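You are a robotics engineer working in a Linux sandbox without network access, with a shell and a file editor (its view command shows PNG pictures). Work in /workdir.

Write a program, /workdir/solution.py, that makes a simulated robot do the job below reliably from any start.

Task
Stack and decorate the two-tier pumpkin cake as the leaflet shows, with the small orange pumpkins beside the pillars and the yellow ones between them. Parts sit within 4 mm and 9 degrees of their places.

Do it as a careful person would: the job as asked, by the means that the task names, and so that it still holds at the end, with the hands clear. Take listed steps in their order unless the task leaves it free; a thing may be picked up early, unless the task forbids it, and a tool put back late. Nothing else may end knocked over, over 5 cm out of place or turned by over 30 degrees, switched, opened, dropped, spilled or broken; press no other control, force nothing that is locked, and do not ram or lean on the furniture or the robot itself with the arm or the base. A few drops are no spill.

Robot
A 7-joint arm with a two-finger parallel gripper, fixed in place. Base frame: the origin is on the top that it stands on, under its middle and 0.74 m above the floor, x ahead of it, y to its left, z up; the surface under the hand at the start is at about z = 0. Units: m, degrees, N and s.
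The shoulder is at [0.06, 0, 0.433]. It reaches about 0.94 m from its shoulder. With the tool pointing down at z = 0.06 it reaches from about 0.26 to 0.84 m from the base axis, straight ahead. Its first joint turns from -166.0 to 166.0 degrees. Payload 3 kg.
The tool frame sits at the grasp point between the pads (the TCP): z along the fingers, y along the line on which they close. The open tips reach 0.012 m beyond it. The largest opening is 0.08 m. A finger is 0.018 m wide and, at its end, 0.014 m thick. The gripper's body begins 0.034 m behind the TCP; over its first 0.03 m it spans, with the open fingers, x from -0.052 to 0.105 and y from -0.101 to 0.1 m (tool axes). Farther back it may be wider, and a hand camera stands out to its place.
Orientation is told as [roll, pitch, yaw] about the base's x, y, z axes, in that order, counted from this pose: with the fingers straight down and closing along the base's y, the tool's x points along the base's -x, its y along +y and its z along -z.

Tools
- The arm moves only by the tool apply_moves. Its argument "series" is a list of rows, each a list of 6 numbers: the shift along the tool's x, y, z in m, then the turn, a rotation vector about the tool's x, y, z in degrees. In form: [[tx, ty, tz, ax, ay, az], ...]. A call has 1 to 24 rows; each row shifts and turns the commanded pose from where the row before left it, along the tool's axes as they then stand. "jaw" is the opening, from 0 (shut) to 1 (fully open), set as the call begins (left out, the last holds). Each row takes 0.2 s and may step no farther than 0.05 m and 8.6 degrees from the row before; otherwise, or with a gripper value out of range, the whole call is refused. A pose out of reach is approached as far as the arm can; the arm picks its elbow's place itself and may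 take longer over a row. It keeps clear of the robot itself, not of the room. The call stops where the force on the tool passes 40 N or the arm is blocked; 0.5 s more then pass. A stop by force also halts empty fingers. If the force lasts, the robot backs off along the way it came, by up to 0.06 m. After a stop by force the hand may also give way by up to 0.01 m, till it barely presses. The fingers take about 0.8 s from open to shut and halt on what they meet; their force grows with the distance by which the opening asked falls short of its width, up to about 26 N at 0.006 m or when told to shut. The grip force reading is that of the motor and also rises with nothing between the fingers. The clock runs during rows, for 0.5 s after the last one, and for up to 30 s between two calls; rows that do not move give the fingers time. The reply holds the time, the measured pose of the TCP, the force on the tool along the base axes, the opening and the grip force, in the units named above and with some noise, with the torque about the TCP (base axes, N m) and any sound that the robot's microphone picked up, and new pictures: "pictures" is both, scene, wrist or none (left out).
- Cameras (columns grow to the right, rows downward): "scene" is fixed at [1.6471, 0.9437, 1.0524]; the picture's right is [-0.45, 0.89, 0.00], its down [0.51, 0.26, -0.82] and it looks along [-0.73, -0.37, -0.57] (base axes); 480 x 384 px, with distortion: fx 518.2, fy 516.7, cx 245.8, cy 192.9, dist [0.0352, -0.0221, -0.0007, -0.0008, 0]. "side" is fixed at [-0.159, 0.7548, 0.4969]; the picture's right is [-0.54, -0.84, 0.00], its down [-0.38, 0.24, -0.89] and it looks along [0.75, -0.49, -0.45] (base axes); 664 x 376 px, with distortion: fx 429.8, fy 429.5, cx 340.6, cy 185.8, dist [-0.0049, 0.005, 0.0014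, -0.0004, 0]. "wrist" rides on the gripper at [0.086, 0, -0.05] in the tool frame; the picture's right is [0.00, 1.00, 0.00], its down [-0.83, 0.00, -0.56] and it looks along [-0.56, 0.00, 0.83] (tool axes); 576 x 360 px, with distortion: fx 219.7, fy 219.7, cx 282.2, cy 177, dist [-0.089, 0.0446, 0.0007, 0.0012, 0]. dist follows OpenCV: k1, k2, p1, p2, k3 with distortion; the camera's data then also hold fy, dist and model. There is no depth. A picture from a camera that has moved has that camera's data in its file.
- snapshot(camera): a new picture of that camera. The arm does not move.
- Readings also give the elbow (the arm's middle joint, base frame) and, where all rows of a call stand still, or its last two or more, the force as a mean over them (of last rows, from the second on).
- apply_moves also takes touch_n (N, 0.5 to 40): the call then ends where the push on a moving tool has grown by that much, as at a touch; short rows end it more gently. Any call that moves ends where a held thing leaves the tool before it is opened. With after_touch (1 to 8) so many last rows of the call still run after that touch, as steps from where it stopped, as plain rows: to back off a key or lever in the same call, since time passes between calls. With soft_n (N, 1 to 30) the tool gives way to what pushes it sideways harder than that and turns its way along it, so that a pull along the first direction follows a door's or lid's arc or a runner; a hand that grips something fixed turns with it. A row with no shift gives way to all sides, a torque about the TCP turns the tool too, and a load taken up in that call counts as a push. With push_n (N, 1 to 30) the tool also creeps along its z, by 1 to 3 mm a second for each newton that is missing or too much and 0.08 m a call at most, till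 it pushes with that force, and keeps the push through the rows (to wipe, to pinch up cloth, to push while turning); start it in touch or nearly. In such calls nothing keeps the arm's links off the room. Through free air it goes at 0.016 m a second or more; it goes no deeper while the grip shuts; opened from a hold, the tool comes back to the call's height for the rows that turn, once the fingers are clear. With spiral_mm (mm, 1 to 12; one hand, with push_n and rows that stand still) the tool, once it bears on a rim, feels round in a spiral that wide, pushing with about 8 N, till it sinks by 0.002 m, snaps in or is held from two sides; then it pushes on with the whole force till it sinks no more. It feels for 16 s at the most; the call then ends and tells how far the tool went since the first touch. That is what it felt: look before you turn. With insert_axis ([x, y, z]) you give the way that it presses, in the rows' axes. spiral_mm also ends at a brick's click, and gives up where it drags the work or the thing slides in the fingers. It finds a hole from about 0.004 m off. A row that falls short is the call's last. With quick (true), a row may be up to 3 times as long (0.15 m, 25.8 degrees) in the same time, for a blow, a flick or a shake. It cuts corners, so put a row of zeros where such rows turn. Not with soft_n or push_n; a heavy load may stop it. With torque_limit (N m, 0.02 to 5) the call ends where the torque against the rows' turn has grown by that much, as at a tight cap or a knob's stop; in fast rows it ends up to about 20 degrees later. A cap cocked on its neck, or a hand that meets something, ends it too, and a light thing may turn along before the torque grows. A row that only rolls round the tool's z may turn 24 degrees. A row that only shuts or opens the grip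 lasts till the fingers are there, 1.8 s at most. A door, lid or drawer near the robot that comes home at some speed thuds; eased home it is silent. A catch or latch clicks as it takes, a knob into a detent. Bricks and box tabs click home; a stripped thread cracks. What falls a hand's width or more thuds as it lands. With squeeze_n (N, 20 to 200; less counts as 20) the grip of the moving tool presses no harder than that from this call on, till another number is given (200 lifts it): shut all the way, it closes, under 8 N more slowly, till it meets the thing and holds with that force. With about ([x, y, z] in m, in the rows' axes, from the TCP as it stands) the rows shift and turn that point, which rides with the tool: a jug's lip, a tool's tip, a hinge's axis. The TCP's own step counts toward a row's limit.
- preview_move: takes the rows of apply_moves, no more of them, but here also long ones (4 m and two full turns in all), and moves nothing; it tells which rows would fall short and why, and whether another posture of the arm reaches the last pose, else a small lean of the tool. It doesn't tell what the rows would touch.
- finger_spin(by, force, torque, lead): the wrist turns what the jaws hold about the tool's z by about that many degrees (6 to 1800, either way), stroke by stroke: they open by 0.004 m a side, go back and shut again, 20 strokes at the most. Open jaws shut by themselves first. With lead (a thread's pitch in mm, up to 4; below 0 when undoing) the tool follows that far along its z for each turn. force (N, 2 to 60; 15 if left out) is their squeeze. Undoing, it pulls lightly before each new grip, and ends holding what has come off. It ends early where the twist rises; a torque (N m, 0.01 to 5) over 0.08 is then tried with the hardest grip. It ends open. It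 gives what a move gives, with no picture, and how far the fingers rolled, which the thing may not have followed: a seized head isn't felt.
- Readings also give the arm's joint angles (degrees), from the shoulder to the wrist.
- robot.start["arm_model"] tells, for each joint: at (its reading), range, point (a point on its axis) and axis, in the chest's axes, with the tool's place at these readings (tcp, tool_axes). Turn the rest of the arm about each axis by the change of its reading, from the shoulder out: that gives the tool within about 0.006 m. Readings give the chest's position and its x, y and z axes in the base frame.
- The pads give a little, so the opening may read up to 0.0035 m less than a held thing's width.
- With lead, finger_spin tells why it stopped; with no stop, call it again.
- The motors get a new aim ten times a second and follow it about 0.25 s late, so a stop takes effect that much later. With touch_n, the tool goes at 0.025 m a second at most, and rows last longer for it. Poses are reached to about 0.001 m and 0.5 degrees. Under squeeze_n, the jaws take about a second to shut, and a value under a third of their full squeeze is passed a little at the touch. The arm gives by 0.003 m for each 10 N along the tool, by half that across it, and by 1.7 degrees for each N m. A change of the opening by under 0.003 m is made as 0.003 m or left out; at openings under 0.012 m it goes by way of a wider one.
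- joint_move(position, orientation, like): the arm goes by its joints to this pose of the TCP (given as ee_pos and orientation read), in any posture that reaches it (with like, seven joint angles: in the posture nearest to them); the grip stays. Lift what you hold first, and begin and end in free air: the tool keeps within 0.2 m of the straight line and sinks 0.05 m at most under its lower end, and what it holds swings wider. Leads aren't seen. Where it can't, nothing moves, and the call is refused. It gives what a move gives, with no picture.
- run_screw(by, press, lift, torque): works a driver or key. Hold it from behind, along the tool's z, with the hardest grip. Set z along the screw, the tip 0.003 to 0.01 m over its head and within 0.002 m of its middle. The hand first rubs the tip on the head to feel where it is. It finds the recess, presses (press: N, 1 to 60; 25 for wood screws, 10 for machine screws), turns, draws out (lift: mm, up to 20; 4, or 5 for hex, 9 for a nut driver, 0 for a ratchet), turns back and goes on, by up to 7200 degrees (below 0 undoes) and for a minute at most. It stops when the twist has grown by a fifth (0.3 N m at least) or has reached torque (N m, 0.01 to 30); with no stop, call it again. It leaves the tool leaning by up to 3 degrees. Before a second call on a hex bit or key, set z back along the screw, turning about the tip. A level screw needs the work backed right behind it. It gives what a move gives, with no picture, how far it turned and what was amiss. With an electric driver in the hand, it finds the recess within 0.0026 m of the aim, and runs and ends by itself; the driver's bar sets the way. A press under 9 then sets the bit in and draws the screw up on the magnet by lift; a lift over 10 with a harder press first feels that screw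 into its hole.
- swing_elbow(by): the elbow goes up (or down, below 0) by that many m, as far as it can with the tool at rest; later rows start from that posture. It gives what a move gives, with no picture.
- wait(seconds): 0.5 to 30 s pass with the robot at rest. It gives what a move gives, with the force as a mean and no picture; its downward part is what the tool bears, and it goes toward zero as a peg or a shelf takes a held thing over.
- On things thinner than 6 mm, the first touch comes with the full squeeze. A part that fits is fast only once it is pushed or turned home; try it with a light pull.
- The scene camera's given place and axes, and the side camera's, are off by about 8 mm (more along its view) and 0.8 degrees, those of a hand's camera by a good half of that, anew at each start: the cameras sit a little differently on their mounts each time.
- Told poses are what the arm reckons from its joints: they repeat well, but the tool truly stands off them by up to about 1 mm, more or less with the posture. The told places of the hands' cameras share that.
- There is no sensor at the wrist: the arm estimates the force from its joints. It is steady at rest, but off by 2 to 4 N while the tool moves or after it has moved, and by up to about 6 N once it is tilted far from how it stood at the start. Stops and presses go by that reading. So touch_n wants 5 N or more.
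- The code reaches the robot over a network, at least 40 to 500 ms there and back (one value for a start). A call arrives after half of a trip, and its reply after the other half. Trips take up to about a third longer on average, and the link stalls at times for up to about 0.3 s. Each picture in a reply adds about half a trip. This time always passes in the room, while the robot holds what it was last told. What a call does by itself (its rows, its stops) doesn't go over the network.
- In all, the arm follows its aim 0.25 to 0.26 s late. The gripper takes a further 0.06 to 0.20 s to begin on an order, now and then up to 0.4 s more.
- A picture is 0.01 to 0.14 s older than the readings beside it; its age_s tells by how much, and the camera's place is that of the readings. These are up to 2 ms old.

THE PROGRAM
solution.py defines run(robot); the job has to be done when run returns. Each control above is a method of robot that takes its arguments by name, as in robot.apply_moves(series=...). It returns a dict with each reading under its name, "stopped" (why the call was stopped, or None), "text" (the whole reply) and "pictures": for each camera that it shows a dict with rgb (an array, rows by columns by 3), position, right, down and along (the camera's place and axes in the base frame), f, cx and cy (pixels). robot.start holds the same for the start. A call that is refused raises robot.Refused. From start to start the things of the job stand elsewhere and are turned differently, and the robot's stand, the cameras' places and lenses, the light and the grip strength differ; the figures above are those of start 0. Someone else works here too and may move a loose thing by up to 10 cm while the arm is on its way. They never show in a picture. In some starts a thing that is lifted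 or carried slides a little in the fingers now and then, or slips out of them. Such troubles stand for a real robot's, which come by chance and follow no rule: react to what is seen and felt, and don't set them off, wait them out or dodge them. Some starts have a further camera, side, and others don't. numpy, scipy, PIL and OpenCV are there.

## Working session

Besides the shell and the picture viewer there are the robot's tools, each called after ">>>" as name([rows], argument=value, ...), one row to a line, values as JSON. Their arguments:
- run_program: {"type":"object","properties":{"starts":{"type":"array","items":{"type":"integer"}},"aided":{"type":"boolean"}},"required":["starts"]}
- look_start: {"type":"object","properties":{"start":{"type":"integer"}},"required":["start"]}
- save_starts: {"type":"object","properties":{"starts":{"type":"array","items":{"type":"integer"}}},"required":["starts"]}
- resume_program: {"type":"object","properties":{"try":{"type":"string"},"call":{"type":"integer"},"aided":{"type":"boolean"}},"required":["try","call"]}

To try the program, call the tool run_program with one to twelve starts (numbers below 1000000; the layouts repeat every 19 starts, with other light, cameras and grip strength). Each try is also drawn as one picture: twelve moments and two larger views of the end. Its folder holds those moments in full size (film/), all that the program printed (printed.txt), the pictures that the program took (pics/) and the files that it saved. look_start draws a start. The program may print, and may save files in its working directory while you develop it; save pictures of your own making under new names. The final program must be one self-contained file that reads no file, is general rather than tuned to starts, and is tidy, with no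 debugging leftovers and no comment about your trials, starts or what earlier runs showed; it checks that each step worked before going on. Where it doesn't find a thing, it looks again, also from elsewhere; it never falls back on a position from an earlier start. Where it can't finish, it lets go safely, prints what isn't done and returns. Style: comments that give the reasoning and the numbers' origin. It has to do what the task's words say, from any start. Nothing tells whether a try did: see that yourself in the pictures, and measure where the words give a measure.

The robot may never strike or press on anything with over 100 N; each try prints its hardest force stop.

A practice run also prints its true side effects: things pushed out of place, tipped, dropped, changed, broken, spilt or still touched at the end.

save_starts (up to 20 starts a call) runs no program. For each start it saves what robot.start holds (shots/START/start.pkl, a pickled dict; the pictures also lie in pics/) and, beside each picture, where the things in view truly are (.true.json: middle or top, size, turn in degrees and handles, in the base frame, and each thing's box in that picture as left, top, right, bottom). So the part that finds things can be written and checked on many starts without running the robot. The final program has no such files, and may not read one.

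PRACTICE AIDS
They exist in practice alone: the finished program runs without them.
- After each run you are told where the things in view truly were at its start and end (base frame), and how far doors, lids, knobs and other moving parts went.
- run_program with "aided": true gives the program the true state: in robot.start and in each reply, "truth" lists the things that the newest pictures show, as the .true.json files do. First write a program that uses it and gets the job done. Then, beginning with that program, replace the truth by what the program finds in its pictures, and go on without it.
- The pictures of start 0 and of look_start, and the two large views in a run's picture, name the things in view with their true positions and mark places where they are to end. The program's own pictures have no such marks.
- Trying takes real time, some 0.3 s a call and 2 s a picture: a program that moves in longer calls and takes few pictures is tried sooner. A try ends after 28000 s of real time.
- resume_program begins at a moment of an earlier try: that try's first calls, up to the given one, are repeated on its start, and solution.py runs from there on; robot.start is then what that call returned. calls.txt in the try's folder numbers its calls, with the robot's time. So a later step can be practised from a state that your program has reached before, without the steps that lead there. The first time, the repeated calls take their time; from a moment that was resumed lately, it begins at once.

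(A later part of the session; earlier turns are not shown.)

>>> resume_program(try="092_start11", call=292, aided=true)

```text
start 11: the program ran to its end; ended at 687 s after 84 calls; force stops 0; side effects: cake upper is still touched; picture: runs/137_start11/film.png
truly, at the start (base frame, m): cake pillar middle [0.687, 0.38, 0.07], turned -169.0 degrees; cake pillar middle [0.751, 0.393, 0.07], turned -169.0 degrees; cake pillar middle [0.814, 0.406, 0.07], turned -169.0 degrees; small sugar pumpkin middle [0.223, 0.401, 0.036], turned -174.0 degrees; small sugar pumpkin middle [0.158, 0.394, 0.036], turned -174.0 degrees; small sugar pumpkin middle [0.165, 0.329, 0.036], turned -174.0 degrees; small sugar pumpkin middle [0.23, 0.336, 0.036], turned -174.0 degrees; small sugar pumpkin middle [0.093, 0.387, 0.036], turned -174.0 degrees; small sugar pumpkin middle [0.1, 0.322, 0.036], turned -174.0 degrees; small cake tier middle [0.781, 0.246, 0.073], turned -169.0 degrees; large sugar pumpkin middle [0.215, 0.239, 0.041], turned -174.0 degrees; cinnamon stick middle [0.13, 0.23, 0.032], turned -174.0 degrees; large cake tier middle [0.465, 0.255, 0.039], turned -180.0 degrees; cake leaflet middle [0.449, -0.026, 0.133], turned 178.0 degrees
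truly, at the end (base frame, m): cake pillar middle [0.465, 0.21, 0.07], turned -44.0 degrees; cake pillar middle [0.505, 0.278, 0.07], turned -113.0 degrees; cake pillar middle [0.425, 0.278, 0.07], turned -112.0 degrees; small sugar pumpkin middle [0.465, 0.174, 0.08], turned 6.0 degrees; small sugar pumpkin middle [0.536, 0.214, 0.08], turned 81.0 degrees; small sugar pumpkin middle [0.394, 0.295, 0.08], turned 172.0 degrees; small sugar pumpkin middle [0.464, 0.336, 0.08], turned -164.0 degrees; small sugar pumpkin middle [0.535, 0.295, 0.08], turned 147.0 degrees; small sugar pumpkin middle [0.394, 0.214, 0.08], turned 66.0 degrees; small cake tier middle [0.453, 0.262, 0.161], turned -177.0 degrees; large sugar pumpkin middle [0.215, 0.239, 0.041], turned -174.0 degrees; cinnamon stick middle [0.13, 0.23, 0.032], turned -174.0 degrees; large cake tier middle [0.465, 0.255, 0.039], turned -180.0 degrees; cake leaflet middle [0.449, -0.026, 0.133], turned 178.0 degrees; tier board middle [0.774, 0.281, 0.026], turned -169.0 degrees; decoration board middle [0.17, 0.285, 0.017], turned -174.0 degrees
free 1.4:62.0/0.0 1.4:62.0/0.1 1.4:62.0/0.1 1.6:62.0/0.0 1.3:62.0/0.0 1.6:62.0/0.1
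62 1.4:62.2/0.4 1.4:62.0/0.6 1.3:62.0/0.7 1.4:62.0/0.4 1.5:62.0/0.9 1.3:62.0/0.5
56 1.3:56.0/1.0 1.6:56.2/0.9 1.4:56.2/0.8 1.6:56.0/0.3 1.6:56.0/0.4 1.3:56.0/0.7
53 1.4:51.6/2.2S1 1.7:51.6/2.4 1.5:51.8/1.8 1.6:53.2/0.7 1.6:51.8/2.4S1 1.6:53.2/1.1
51 1.5:49.2/4.2S1 1.6:49.4/3.1S1 1.7:50.4/3.1S1 1.6:50.0/2.8S1 1.6:50.6/2.2S1 1.5:49.8/2.6S1
50 1.7:50.2/1.4 1.4:48.0/3.7S1 1.5:48.6/3.6S1 1.5:48.8/2.7S1 1.4:48.8/2.0S1 1.4:48.2/2.4S1
```

```bash
cd /workdir; for r in 134_start0 136_start0 135_start12 133_start2 132_start11 131_start11; do python - <<EOF
import re
p=None;o={}
for l in open('runs/$r/all.txt'):
    l=l.split(); c=float([x for x in l[3:] if re.fullmatch(r'\d+\.\d',x)][0])
    if p is not None and l[1]=='apply' and l[2] in '13':
        k=(l[2],l[4] if l[3]=='jaw' else '-'); o.setdefault(k,[]).append(round(c-p,1))
    p=c
print('$r',{k:v[:9] for k,v in o.items() if k[0]=='1' and len(v)>1})
EOF
done | cut -c1-420
```

```text
134_start0 {('1', '-'): [0.9, 0.9, 0.9, 0.9, 0.9, 0.9, 0.9, 0.8, 0.9], ('1', '0.0440'): [1.3, 2.0], ('1', '0.0800'): [1.6, 1.6, 1.5, 1.6, 1.6, 1.6], ('1', '0.0400'): [1.8, 1.3, 1.4, 1.4]}
136_start0 {('1', '-'): [0.9, 0.8, 0.9, 0.9, 0.9, 0.9, 0.9, 0.9, 0.9]}
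135_start12 {('1', '-'): [1.1, 1.1, 1.1, 1.1, 1.1, 1.1, 1.1, 1.1, 1.1], ('1', '0.0440'): [1.5, 1.5, 1.7, 1.5, 1.5, 1.5], ('1', '0.0800'): [2.1, 2.1, 2.1, 2.1, 2.1, 2.1]}
133_start2 {('1', '0.0130'): [1.3, 1.3, 1.4, 1.3, 1.4, 1.3, 1.4, 1.3], ('1', '-'): [0.8, 0.9, 0.8, 0.9, 0.8, 0.9, 0.8, 1.0, 0.9], ('1', '0.0800'): [1.5, 1.4, 1.7, 1.4, 1.5, 1.4, 1.5, 0.8, 1.2], ('1', '0.0440'): [1.2, 1.3, 1.2, 1.2, 1.1, 1.2, 1.3, 1.0, 1.2], ('1', '0.0780'): [1.2, 1.3, 1.3], ('1', '0.0760'): [1.3, 1.1, 1.3], ('1', '0.0740'): [1.2, 1.2, 1.3], ('1', '0.0720'): [1.2, 1.2, 1.3], ('1', '0.0700'): [1.3, 1.3
132_start11 {('1', '0.0800'): [1.6, 1.5, 1.5, 1.5, 1.6, 1.6, 1.5, 1.6, 1.6], ('1', '0.0436'): [1.6, 1.9], ('1', '-'): [1.2, 1.1, 1.3, 1.1, 1.6, 1.1, 1.1, 1.2, 1.1], ('1', '0.0356'): [1.9, 1.8, 1.5, 1.7, 1.8, 2.0], ('1', '0.0316'): [1.8, 1.6]}
131_start11 {('1', '-'): [1.1, 1.1, 1.2, 1.1, 1.2, 1.1, 1.2, 3.6, 1.2], ('1', '0.0450'): [1.7, 1.7, 1.7]}
```

```bash
cd /workdir; ls; ls dev src; wc -l src/*; cat dev/mk.sh dev/mkr.sh dev/debug.py
```

```text
__pycache__
dev
pics
runs
shots
solution.py
src
src_sandwich
start0
dev:
_state.py
a.png
all_scene.png
all_side.png
all_wrist.png
b.png
ba.py
base.py
body.py
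c.png
data.py
debug.py
e.py
e0.py
e1.py
e2.py
e3.py
ed.py
flat.py
job_truth.py
lay.py
lib.py
lib0.py
mk.sh
mkr.sh
mont.py
mounts.pkl
offl.py
ov.py
p4_pinch.py
plan0.py
pr.sh
reach.py
rect.py
ser.py
show.py
sq.py
t.py
t2.py
tier_t.py
w.py

src:
p0_kit.py
p1_arm.py
p2_plan.py
p3_see.py
p4_job.py
p5_run.py
   51 src/p0_kit.py
  191 src/p1_arm.py
  175 src/p2_plan.py
  430 src/p3_see.py
  236 src/p4_job.py
  457 src/p5_run.py
 1540 total
cd /workdir; cat src/p1_arm.py src/p0_kit.py src/p2_plan.py src/p3_see.py src/p4_job.py src/p5_run.py "$@" > solution.py; python -m py_compile solution.py
# mkr.sh statefile script
cd /workdir; (echo "STATE='''"; cat $1; echo "'''.strip()") > dev/_state.py; sh dev/mk.sh dev/debug.py dev/_state.py $2


# ---- development wrapper (not part of the final program)
import pickle, sys, time, traceback, warnings
np.set_printoptions(suppress=True, precision=1, linewidth=200)
_log = open('log.txt', 'w'); _all = open('all.txt', 'w'); _S = dict(n=0, calls=0, job=None, truth={})
def L(*a):
    j = _S['job']; print('%5.0f c%d' % (j.arm.reply['clock'], _S['calls']), *a, file=_log, flush=True)
class _Counted:
    def __init__(s, r): s._r = r; s.start = r.start; s.Refused = r.Refused
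    def __getattr__(s, n):
        f = getattr(s._r, n)
        def g(**k):
            r = f(**k); _S['calls'] += 1
            if n != 'snapshot': print(_S['calls'], n[:5], len(k.get('series', [])), 'jaw %.4f' % (k['jaw'] * .08) if 'jaw' in k else '', r['clock'], r['ee_pos'], r['orientation'], r['contact_force'], r['grip_width'], r['grip_force'], (r.get('stopped') or '')[:40], file=_all, flush=True)
            if r.get('stopped'): L('   STOP', n, r['stopped'][:70], r.get('contact_force'))
            for key in ('sound', 'sounds'):
                if r.get(key): L('   SOUND', r[key])
            return r
        return g
_pic = Arm.picture
def _picture(self):
    pic = _pic(self); f = sys._getframe(1); names = []
    while f: names.append(f.f_code.co_name); f = f.f_back
    tag = [n for n in names if n not in ('view', 'look_at', 'w', '<genexpr>', '<lambda>')][0].replace('_', '')
    j = _S['job']; d = dict(pic); del d['rgb']
    d.update(ee_pos=self.p, R=self.R, truth=self.reply.get('truth'), w=self.width, tag=tag, mount=j.mount, png=cv2.imencode('.png', pic['rgb'])[1],
             held=j.held and ((j.held.kind.name, j.held.tip, j.held.axis) if isinstance(j.held, Grip) else tuple(j.held)))
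    pickle.dump(d, open(f"s{_S['n']:03d}_{tag}.pkl", 'wb')); _S['n'] += 1; _S['now'] = d['truth'] or []
    for t in _S['now']:
        if t['name'] in ('large cake tier', 'cake leaflet', 'tier board', 'decoration board', 'small cake tier'):
            o = _S['truth'].get(t['name']); _S['truth'][t['name']] = t
            if o and t['name'] != 'small cake tier' and (np.abs(np.array(o['centre']) - t['centre']).max() > 0.0015 or abs(wrap(o['yaw'] - t['yaw'])) > 1.5):
                L('   CHANGE', t['name'], o['centre'], o['yaw'], '->', t['centre'], t['yaw'])
    return pic
Arm.picture = _picture
_NM = {'pillar': 'cake pillar', 'orange pumpkin': 'small sugar pumpkin', 'yellow pumpkin': 'small sugar pumpkin', 'large pumpkin': 'large sugar pumpkin', 'cinnamon stick': 'cinnamon stick'}
def _near(kind, p):
    c = [t for t in _S.get('now', []) if t['name'] == _NM[kind.name]]
    return min(c, key=lambda t: np.linalg.norm(np.array(t['centre']) - p)) if c else None
def _inhand(j):
    g = j.held; k = g.kind; m = j.arm.p + j.arm.R @ (g.tip + g.axis * (k.top - k.foot) / 2); t = _near(k, m)
    return t and (j.arm.R.T @ (t['centre'] - m) * 1e3, t['tilt'])
def _tier(j):
    t = _S['truth'].get('small cake tier'); return t and (t['centre'], t['yaw'], t['tilt'])
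def _placed(j, r, place):
    h = j.table.cake.hole(place) if place.ring else at_height(j.table.cake.middle, 0.2); t = _near(place.kind, h)
    return t and ((t['centre'] - h)[:2] * 1e3, t['foot_top_z'], t['tilt'])
_after = dict(
    glance=lambda j, r: (j.table.cake, j.table.leaflet), overview=lambda j, r: (j.table.cake.middle * 1e3, j.table.leaflet.middle * 1e3, [len(p) for p in j.table.patches]),
    calibrate=lambda j, r: (j.mount * 1e3, j.table.cake.middle * 1e3, round(j.table.cake.yaw, 1)), locate_cake=lambda j, r: (j.table.cake.middle * 1e3, round(j.table.cake.yaw, 1)),
    look_at_boards=lambda j, r: ([k.name for k in j.missing()], len(j.table.waiting), j.table.tier is not None, 'pics', _S['n']),
    pick=lambda j, r, k: (k.name, j.arm.width, np.round(j.arm.q)), come_over=lambda j, r, p: (_inhand(j), np.round(j.arm.q)), enters=lambda j, r, *a: r or None or 'MISS',
    set_in=_placed, measure_tier=lambda j, r: ((j.table.tier - j.table.board.middle) * 1e3, round(j.table.board.yaw, 1), _tier(j)),
    sight_held_tier=lambda j, r: (j.held.middle * 1e3, j.held.axis * 57.3, round(j.held.offset), j.arm.width, j.arm.squeeze, _tier(j), np.round(j.arm.q)),
    stack_tier=lambda j, r: _tier(j), put_back=lambda j, r: '', back_off=lambda j, r: '')
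def _wrap(name, after):
    f = getattr(Job, name)
    def w(self, *a, **k):
        try: r = f(self, *a, **k)
        except Trouble as e:
            if not getattr(e, 'told', 0): e.told = 1; L('TROUBLE in', name, e, 'pic', _S['n'] - 1); print('TROUBLE', name, e)
            raise
        try: s = after(self, r, *a)
        except Exception as e: s = repr(e)
        if s is not True: L(name, *(s if isinstance(s, tuple) else [s]))
        return r
    setattr(Job, name, w)
for _n, _a in _after.items():
    if hasattr(Job, _n): _wrap(_n, _a)
def run(robot):
    _S['job'] = job = Job(_Counted(robot)); t0 = time.process_time()
    job.run(); L('END cpu %.0f' % (time.process_time() - t0))
for _n in ('PILLAR', 'ORANGE', 'YELLOW', 'LARGE', 'STICK'): _S[globals()[_n].name] = _n
Kind.__repr__ = lambda k: _S[k.name]
def _save(name):
    f = getattr(Job, name)
    def w(self, *a):
        with np.printoptions(precision=7, threshold=99999, suppress=True):
            open(f"state{_S['calls']:03d}_{name}.txt", 'w').write(repr(dict(table=vars(self.table), mount=self.mount, calibrated=self.calibrated, held=self.held, origin=self.origin)))
        return f(self, *a)
    setattr(Job, name, w)
for _n in ('add_part', 'stack_tier', 'take_tier', 'set_in', 'survey', 'sight_held_tier'): _save(_n)
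def restore(robot, text):
    _S['job'] = job = Job(_Counted(robot)); s = eval(text, dict(globals(), array=np.array))
    vars(job.table).update(s.pop('table')); vars(job).update(s); return job
def tr(robot, name='small cake tier'):
    for c in ('wrist', 'scene'):
        o = [t for t in robot.snapshot(camera=c)['truth'] if t['name'] == name]
        if o: return o[0]
```

```bash
cd /workdir; cat src/p1_arm.py src/p0_kit.py
```

```text
"""Stacks and decorates the two-tier pumpkin cake, in the leaflet's order.

Lengths are in m, angles in degrees, forces in N; places are in the base frame, table at z = 0.
Sizes of the kit and of the hand are fixed; every place is found anew in the pictures.
"""
import itertools
from collections import namedtuple

import cv2
import numpy as np
from scipy.ndimage import gaussian_filter1d, map_coordinates
from scipy.optimize import least_squares
from scipy.spatial.transform import Rotation

UP = np.array([0.0, 0.0, 1.0])
FINGERS_DOWN = np.diag([-1.0, 1.0, -1.0])   # the tool's axes at orientation [0, 0, 0]
FULL_OPENING = 0.08


class Trouble(Exception):
    """A step did not work; the caller looks again and retries, or gives up."""


# ---------------------------------------------------------------------------------- geometry

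def heading(azimuth):
    return np.array([np.cos(np.radians(azimuth)), np.sin(np.radians(azimuth)), 0.0])


def azimuth_of(v):
    return np.degrees(np.arctan2(v[1], v[0]))


def wrap(angle, period=360.0):
    return (angle + period / 2) % period - period / 2


def at_height(point, z):
    return np.array([point[0], point[1], z])


def apart(a, b):
    """Distance seen from above."""
    return np.hypot(a[0] - b[0], a[1] - b[1])


def unit(v):
    return v / np.linalg.norm(v, axis=-1, keepdims=True)


def turned(axis, angle):
    return Rotation.from_euler(axis, angle, degrees=True).as_matrix()


def leaning(yaw, lean):
    """Tool axes with level jaws and the fingers tipped by `lean` from straight down toward `yaw`."""
    return turned('z', yaw) @ turned('y', -lean) @ FINGERS_DOWN


def sideways(azimuth, pitch):
    """Tool axes with one finger above the other, coming from `azimuth`, `pitch` below level."""
    out, s, c = heading(azimuth), np.sin(np.radians(pitch)), np.cos(np.radians(pitch))
    y, z = c * UP - s * out, -c * out - s * UP
    return np.stack([np.cross(y, z), y, z], axis=1)


# --------------------------------------------------------------------------------------- arm

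class Kinematics:
    """The arm as robot.start describes it; used to pick postures and to check their paths."""

    def __init__(self, start):
        model, axes = start['arm_model'], np.array(start['chest axes']).T
        origin = np.array(start['chest position'])
        self.q0 = np.array(model['at'])
        self.low, self.high = np.array(model['range']).T
        self.points = np.array(model['point']) @ axes.T + origin
        self.axes = unit(np.array(model['axis']) @ axes.T)
        self.tcp = axes @ model['tcp'] + origin
        self.tool = Rotation.from_matrix(axes @ np.array(model['tool_axes']).T).as_matrix()

    def forward(self, q):
        """The tool's place and axes, and each joint's point and axis."""
        turns = Rotation.from_rotvec(self.axes * np.radians(q - self.q0)[:, None]).as_matrix()
        R, shift = np.eye(3), np.zeros(3)
        points, axes = np.empty((7, 3)), np.empty((7, 3))
        for i in range(7):
            points[i], axes[i] = R @ self.points[i] + shift, R @ self.axes[i]
            R = R @ turns[i]
            shift = points[i] - R @ self.points[i]
        return R @ self.tcp + shift, R @ self.tool, points, axes

    def inverse(self, p, R, seed):
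        """Damped least squares; the spare joint keeps the elbow up and the joints off their ends."""
        q = np.array(seed, float)
        for i in range(60):
            place, tool, points, axes = self.forward(q)
            error = np.r_[p - place, 0.3 * Rotation.from_matrix(R @ tool.T).as_rotvec()]
            if i > 14 and np.linalg.norm(error) < 2e-4:
                return q
            jacobian = np.vstack([np.cross(axes, place - points).T, 0.3 * axes.T])
            inverse = jacobian.T @ np.linalg.inv(jacobian @ jacobian.T + 1e-4 * np.eye(6))
            wish = 0.5 * (np.exp((self.low - q) / 8) - np.exp((q - self.high) / 8))
            wish[2] -= 0.8 * np.radians(q[2])
            change = inverse @ error + (i < 14) * (wish - inverse @ (jacobian @ wish))
            change *= min(1.0, 0.3 / (np.abs(change).max() + 1e-9))
            q = np.clip(q + np.degrees(change), self.low + 1, self.high - 1)
        return None

    def seeds(self, p, R):
        """First guesses: the arm turned toward the point, the wrist straight or bent either way."""
        toward = azimuth_of(p - self.points[0])
        if abs(R[2, 1]) > 0.7:
            left = np.sign(wrap(azimuth_of(R[:, 2]) - toward))
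            return [np.array([toward - 10 * left, 50, 0, 100, 90 * left, 60, -90 + 35 * left])]
        roll = (toward - azimuth_of(R[:, 1]) + 90 + 225) % 360 - 225
        return [np.array([toward, 20, 0, 125, 0, 45, roll])]

    def margin(self, q):
        return min((q - self.low).min(), (self.high - q).min())


class Arm:
    """The robot's calls, with poses in the base frame."""

    def __init__(self, robot):
        self.robot, self.reply = robot, robot.start
        self.aim = self.p, self.R       # the commanded pose, from which the rows count
        self.trim = np.zeros(3)         # what has to be added to an aim for the tool to get there

    p = property(lambda self: np.array(self.reply['ee_pos']))
    R = property(lambda self: turned('xyz', self.reply['orientation']) @ FINGERS_DOWN)
    q = property(lambda self: np.array(self.reply['joint angles']))
    force = property(lambda self: np.array(self.reply['contact_force']))
    width = property(lambda self: self.reply['grip_width'])
    squeeze = property(lambda self: self.reply['grip_force'])

    def _rows(self, p, R, step, turn):
        p0, R0 = self.aim
        spin = Rotation.from_matrix(R0.T @ R).as_rotvec()
        count = max(1, int(np.ceil(max(np.linalg.norm(p - p0) / step,
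                                       np.degrees(np.linalg.norm(spin)) / turn))))
        frames = [R0 @ Rotation.from_rotvec(spin * i / count).as_matrix() for i in range(count)]
        return [np.r_[frame.T @ (p - p0) / count, np.degrees(spin) / count].tolist() for frame in frames]

    def move(self, p, R, step=0.02, turn=6.0, rest=0, **options):
        """Goes straight to the pose, `step` per 0.2 s; returns why it was stopped, or None."""
        rows = self._rows(p + self.trim, R, step, turn) + [[0.0] * 6] * rest
        for first in range(0, len(rows), 24):
            self.reply = self.robot.apply_moves(series=rows[first:first + 24], **options)
            if self.reply['stopped']:
                self.aim, self.trim = (self.p, self.R), np.zeros(3)
                return self.reply['stopped']
        self.aim = p + self.trim, R
        return None

    def align(self, p, R, point=np.zeros(3)):
        """Goes to the pose and takes out what `point` (tool axes) is still off by, if over 0.4 mm."""
        stopped = self.move(p, R, step=0.006)
        for _ in range(2):
            error = p + R @ point - (self.p + self.R @ point)
            if stopped or np.linalg.norm(error) < 0.0004:
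                break
            self.trim = self.trim + np.clip(error, -0.005, 0.005)
            stopped = self.move(p, R)
        return stopped

    def swing(self, p, R, q):
        """Goes by the joints to the pose, in the posture nearest to q."""
        angles = Rotation.from_matrix(R @ FINGERS_DOWN).as_euler('xyz', degrees=True)
        self.reply = self.robot.joint_move(position=p.tolist(), orientation=angles.tolist(), like=q.tolist())
        self.aim = (self.p, self.R) if self.reply['stopped'] else (p, R)
        self.trim = np.zeros(3)
        return self.reply['stopped']

    def stay(self, rows=1, **options):
        self.reply = self.robot.apply_moves(series=[[0.0] * 6] * rows, **options)
        if self.reply['stopped']:
            self.aim, self.trim = (self.p, self.R), np.zeros(3)

    def jaws(self, opening, **options):
        self.stay(3, jaw=float(np.clip(opening / FULL_OPENING, 0, 1)), **options)

    def wait(self, seconds):
        self.reply = self.robot.wait(seconds=seconds)

    def picture(self):
        """A still row first: a picture is up to 0.14 s older than the pose that comes with it."""
        self.stay(pictures='wrist')
        return self.reply['pictures']['wrist']


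# ----------------------------------------------------------------------------------- the kit

BOARD_TOP = 0.012
CAKE_TOP, CAKE_RADIUS = 0.078, 0.103                  # the large tier, with its piped edge
PILLAR_RING, PUMPKIN_RING = 0.045, 0.081              # the circles that its holes lie on
PILLAR_HOLE, PICK_HOLE, PILLAR_MOUTH, STICK_HOLE = 0.0082, 0.0029, 0.005, 0.0045    # radii
PILLAR_TOP = 0.127
PEDESTAL_TOP, PEDESTAL_RADIUS = 0.052, 0.03
PLATE_RADIUS, PLATE_THICKNESS, PEG_LENGTH = 0.068, 0.004, 0.012
TIER_RADIUS, TIER_HEIGHT = 0.047, 0.054               # the small tier, from the plate's underside
TIER_TOP = PILLAR_TOP + TIER_HEIGHT
SPONGE_HEIGHTS = (0.013, 0.024, 0.026, 0.028, 0.030, 0.042, 0.044)
CREAM_EDGES = ((0.016, 1), (0.0214, -1), (0.0333, 1), (0.0387, -1))     # height; +1: the cream is above
TIER_BOARD = ((-0.115, -0.1), (0.185, 0.1))           # corners, from the pedestal, x toward the pillars
LEAFLET_SIZE, LEAFLET_LEAN, LEAFLET_TOP = np.array([0.42, 0.308]), 30.5, 0.27    # the tallest thing

# A part that stands upright in a holder and goes upright into a hole. foot, top, holder (its rim)
# and grip (the TCP) are heights while it is in the holder; `sunk` is how deep it goes into its hole.
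# The grip is as high as still holds well, so that the finger tips stay off the icing. Leans: pillars
# stand at the edge of the reach, so the fingers point outward; for pumpkins the hand leans away
# from the pillars and the camera looks down on the hole; the stick stands close under the robot's
# plate and is taken almost from the side, with the pads' front half (`short`).
Kind = namedtuple('Kind', 'name radius foot top holder grip short sunk opening leans')
PILLAR = Kind('pillar', 0.008, 0.012, 0.127, 0.027, 0.118, 0.0, 0.066, 0.036, (15, 25, 35))
ORANGE = Kind('orange pumpkin', 0.0125, 0.014, 0.058, 0.034, 0.0505, 0.0, 0.020, 0.040, (-15, -22))
YELLOW = ORANGE._replace(name='yellow pumpkin')
LARGE = Kind('large pumpkin', 0.022, 0.014, 0.068, 0.034, 0.056, 0.0, 0.020, 0.060, (-15, -25, -35))
STICK = Kind('cinnamon stick', 0.004, 0.012, 0.052, 0.027, 0.0435, 0.004, 0.014, 0.020, (-40, -48, -55, -62))

# A hole in the large tier: the part that it takes, its circle and its azimuth from a pillar's hole.
Place = namedtuple('Place', 'kind ring angle')
PLACES = [Place(kind, ring, angle + offset)
          for kind, ring, offset in ((PILLAR, PILLAR_RING, 0), (ORANGE, PUMPKIN_RING, 0), (YELLOW, PUMPKIN_RING, 60))
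          for angle in (0, 120, 240)]
TOPPINGS = [Place(LARGE, 0, 0), Place(STICK, 0, 0)]     # on the small tier, one in the other

Pose = namedtuple('Pose', 'middle yaw')


def seated_top(kind, height):
    """The height of a part's top when it stands in a hole whose rim is at `height`."""
    return height - kind.sunk + kind.top - kind.foot


class Disc(Pose):
    """The large tier; yaw is the azimuth of a pillar's hole."""

    def hole(self, place):
        return at_height(self.middle + place.ring * heading(self.yaw + place.angle), CAKE_TOP)
```

```bash
cd /workdir; cat src/p2_plan.py
```

```text
# ---------------------------------------------------------------------------- keeping clear

def shell(low, high, radius=0.0, pitch=0.012):
    """Balls (x, y, z, radius) over the faces of a box."""
    ticks = [np.linspace(a, b, int(np.ceil((b - a) / pitch)) + 1) for a, b in zip(low, high)]
    grid = np.stack(np.meshgrid(*ticks), axis=-1).reshape(-1, 3)
    grid = grid[(np.isclose(grid, low) | np.isclose(grid, high)).any(axis=1)]
    return np.c_[grid, np.full(len(grid), radius)]


# The hand in the tool's axes, from the robot's data and its pictures.
HAND = np.vstack([
    shell([-0.012, -0.092, -0.094], [0.012, 0.092, -0.046], 0.010, 0.016),      # body, front
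    shell([-0.020, -0.092, -0.094], [0.020, 0.092, -0.070], 0.011, 0.020),      # body, back
    shell([-0.048, -0.016, -0.075], [-0.030, 0.016, -0.039], 0.004, 0.018),     # box opposite the camera
    shell([0.030, -0.004, -0.076], [0.074, 0.004, -0.054], 0.005),              # camera's bracket
    shell([0.076, -0.013, -0.078], [0.104, 0.013, -0.042], 0.004, 0.014),       # camera
    [[0, 0, z, 0.047] for z in (-0.125, -0.15, -0.18, -0.21, -0.245)],          # flange and wrist
    [[-0.035, -0.035, -0.127, 0.026], [-0.05, -0.05, -0.125, 0.026]],           # the wrist's bump
    [[0, y, -0.112, 0.012] for y in (0.05, 0.07, 0.09)]])                       # cable
FINGER = np.vstack([shell([-0.008, 0.001, -0.006], [0.008, 0.013, 0.011], 0.001, 0.006),
                    shell([-0.0085, 0.009, -0.018], [0.0085, 0.017, -0.012], 0.002, 0.009),
                    shell([-0.0085, 0.012, -0.034], [0.0085, 0.024, -0.025], 0.002, 0.009)])

# The black plate that carries the robot overhangs the table; its post stands at the back left.
STAND = (np.array([-0.022, 0.0475, 0.0845]), np.eye(3), np.array([0.168, 0.1675, 0.0155]))
STAND_POST = (-0.15, 0.17, 0.04, 0.0, 1.0)


def hand_balls(opening):
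    finger = FINGER + [0, opening / 2, 0, 0]
    return np.vstack([HAND, finger, finger * [1, -1, 1, 1]])


def posed(balls, p, R):
    return np.c_[balls[:, :3] @ R.T + p, balls[:, 3]]


def forearm_balls(points, axes):
    """The wrist joints, the plate along the forearm's side and the forearm."""
    wrist, along, side = points[4], axes[4], axes[5]
    balls = [(0, 0, 0.055), (0, 0.04, 0.056), (0, 0.078, 0.055), (0.05, 0.09, 0.04), (0.1, 0.08, 0.04),
             (0.15, 0.06, 0.045), (0.19, 0.02, 0.06), (0.24, 0, 0.06), (0.3, 0, 0.06)]
    return np.array([[*(wrist - back * along + out * side), r] for back, out, r in balls]
                    + [[*(wrist + 0.045 * unit(points[6] - wrist)), 0.055]])


class Obstacles:
    """Upright drums (x, y, radius, bottom, top) and boxes (middle, axes, half sizes) over a floor."""

    def __init__(self, drums=(), boxes=(), floor=0.0):
        self.drums = np.array([STAND_POST, *drums], float)
        self.boxes, self.floor = [STAND, *boxes], floor

    def gap(self, balls):
        x, y, z, r = balls.T[:, :, None]
        cx, cy, radius, bottom, top = self.drums.T
        side, above = np.hypot(x - cx, y - cy) - radius, np.maximum(z - top, bottom - z)
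        gaps = [(np.hypot(side.clip(0), above.clip(0)) + np.maximum(side, above).clip(None, 0) - r).min(),
                (z - r).min() - self.floor]
        for middle, axes, half in self.boxes:
            out = np.abs((balls[:, :3] - middle) @ axes) - half
            gaps.append((np.linalg.norm(out.clip(0), axis=1) + out.max(axis=1).clip(None, 0) - r[:, 0]).min())
        return min(gaps)


# One way of doing something: the tool's poses on it and the balls that ride with the tool at each.
Way = namedtuple('Way', 'cost poses balls note q', defaults=(None, None))


class Planner:
    """Chooses among ways by their room to spare, and finds joint paths between them."""

    AMPLE = 0.012       # more room than this is no better: places are known to a few mm

    def __init__(self, arm):
        self.arm, self.kin = arm, Kinematics(arm.robot.start)

    def sound(self, q):
        """The room behind the robot is unseen, so the elbow stays over the base or ahead of it."""
        return q is not None and self.kin.margin(q) > 4 and q[1] > -10 and abs(q[2]) < 35

    def posture(self, p, R, seed=None):
        for start in self.kin.seeds(p, R) if seed is None else [seed]:
            q = self.kin.inverse(p, R, start)
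            if self.sound(q):
                return q
        return None

    def arm_gap(self, q, obstacles):
        return obstacles.gap(forearm_balls(*self.kin.forward(q)[2:]))

    def best(self, ways, obstacles, least=0.001):
        """The cheapest way in reach, with its first posture; None if there is none."""
        ranked = []
        for way in ways:
            gap = self.AMPLE
            for (p, R), balls in zip(way.poses, way.balls):
                gap = min(gap, obstacles.gap(posed(balls, p, R)))
                if gap < least:
                    break
            else:
                ranked.append(way._replace(cost=way.cost + 2 * (1 - gap / self.AMPLE) ** 2))
        best = None
        for way in sorted(ranked, key=lambda w: w.cost):
            if best and way.cost >= best.cost:
                break
            postures = []
            for p, R in way.poses:
                q = self.posture(p, R, postures[-1] if postures else None)
                if q is None or self.arm_gap(q, obstacles) < least + 0.003:
                    break
                postures.append(q)
            else:
                cramped = max(0.0, 1 - min(map(self.kin.margin, postures)) / 20)
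                room = min(self.arm_gap(q, obstacles) for q in postures)
                cost = (way.cost + 0.5 * cramped ** 2 + 2 * max(0.0, 1 - room / (2 * self.AMPLE)) ** 2
                        + np.abs(postures[0] - self.arm.q).max() / 1500 + abs(postures[0][2]) / 150
                        + max(0.0, 20 - min(abs(q[5]) for q in postures)) / 100)
                if not best or cost < best.cost:
                    best = way._replace(cost=cost, q=postures[0])
        return best

    def gap_at(self, q, balls, obstacles):
        p, R, points, axes = self.kin.forward(q)
        return obstacles.gap(np.vstack([posed(balls, p, R), forearm_balls(points, axes)]))

    def leg_is_free(self, qa, qb, balls, obstacles):
        """Joints move evenly; 20 mm of room is asked for, or nearly as much as the ends have."""
        need = min(0.02, min(self.gap_at(q, balls, obstacles) for q in (qa, qb)) - 0.002)
        steps = np.linspace(qa, qb, int(np.abs(qb - qa).max() / 3) + 6)
        return all(self.gap_at(q, balls, obstacles) >= need for q in steps[1:-1])

    def route(self, p, R, q, balls, obstacles):
        """Stops on the way to a pose: direct if free, else over ever higher points above both ends."""
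        arm = self.arm

        def raised(place, tool, posture, z):
            if z < place[2] + 0.01:
                return []
            for out in (0.0, 0.05, 0.1, -0.05):
                via = at_height(place + out * heading(azimuth_of(place)), z)
                lifted = self.posture(via, tool, posture)
                if lifted is not None and self.gap_at(lifted, balls, obstacles) > 0.015:
                    return [(via, tool, lifted)]
            return []

        top = max(arm.p[2], p[2])
        for z in (0.0, top, top + 0.04, top + 0.08, top + 0.13, top + 0.19):
            stops = raised(arm.p, arm.R, arm.q, z) + raised(p, R, q, z) + [(p, R, q)]
            postures = [arm.q] + [stop[2] for stop in stops]
            if all(self.leg_is_free(a, b, balls, obstacles) for a, b in zip(postures, postures[1:])):
                return stops
        raise Trouble('no free path for the arm')

    def swing(self, p, R, q, splits=2):
        """A joint move that the robot refuses as too wide is made in halves."""
        try:
            return self.arm.swing(p, R, q)
        except self.arm.robot.Refused as refusal:
            if not splits:
                raise Trouble(f'the arm refused a move ({refusal})')
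        half = (self.arm.q + q) / 2
        return self.swing(*self.kin.forward(half)[:2], half, splits - 1) or self.swing(p, R, q, splits - 1)

    def travel(self, way, obstacles, balls=None):
        """Goes to the way's first pose; returns why it was stopped, or None."""
        balls = way.balls[0] if balls is None else balls
        for p, R, q in self.route(*way.poses[0], way.q, balls, obstacles):
            stopped = self.swing(p, R, q)
            if stopped:
                return stopped
        return None
```

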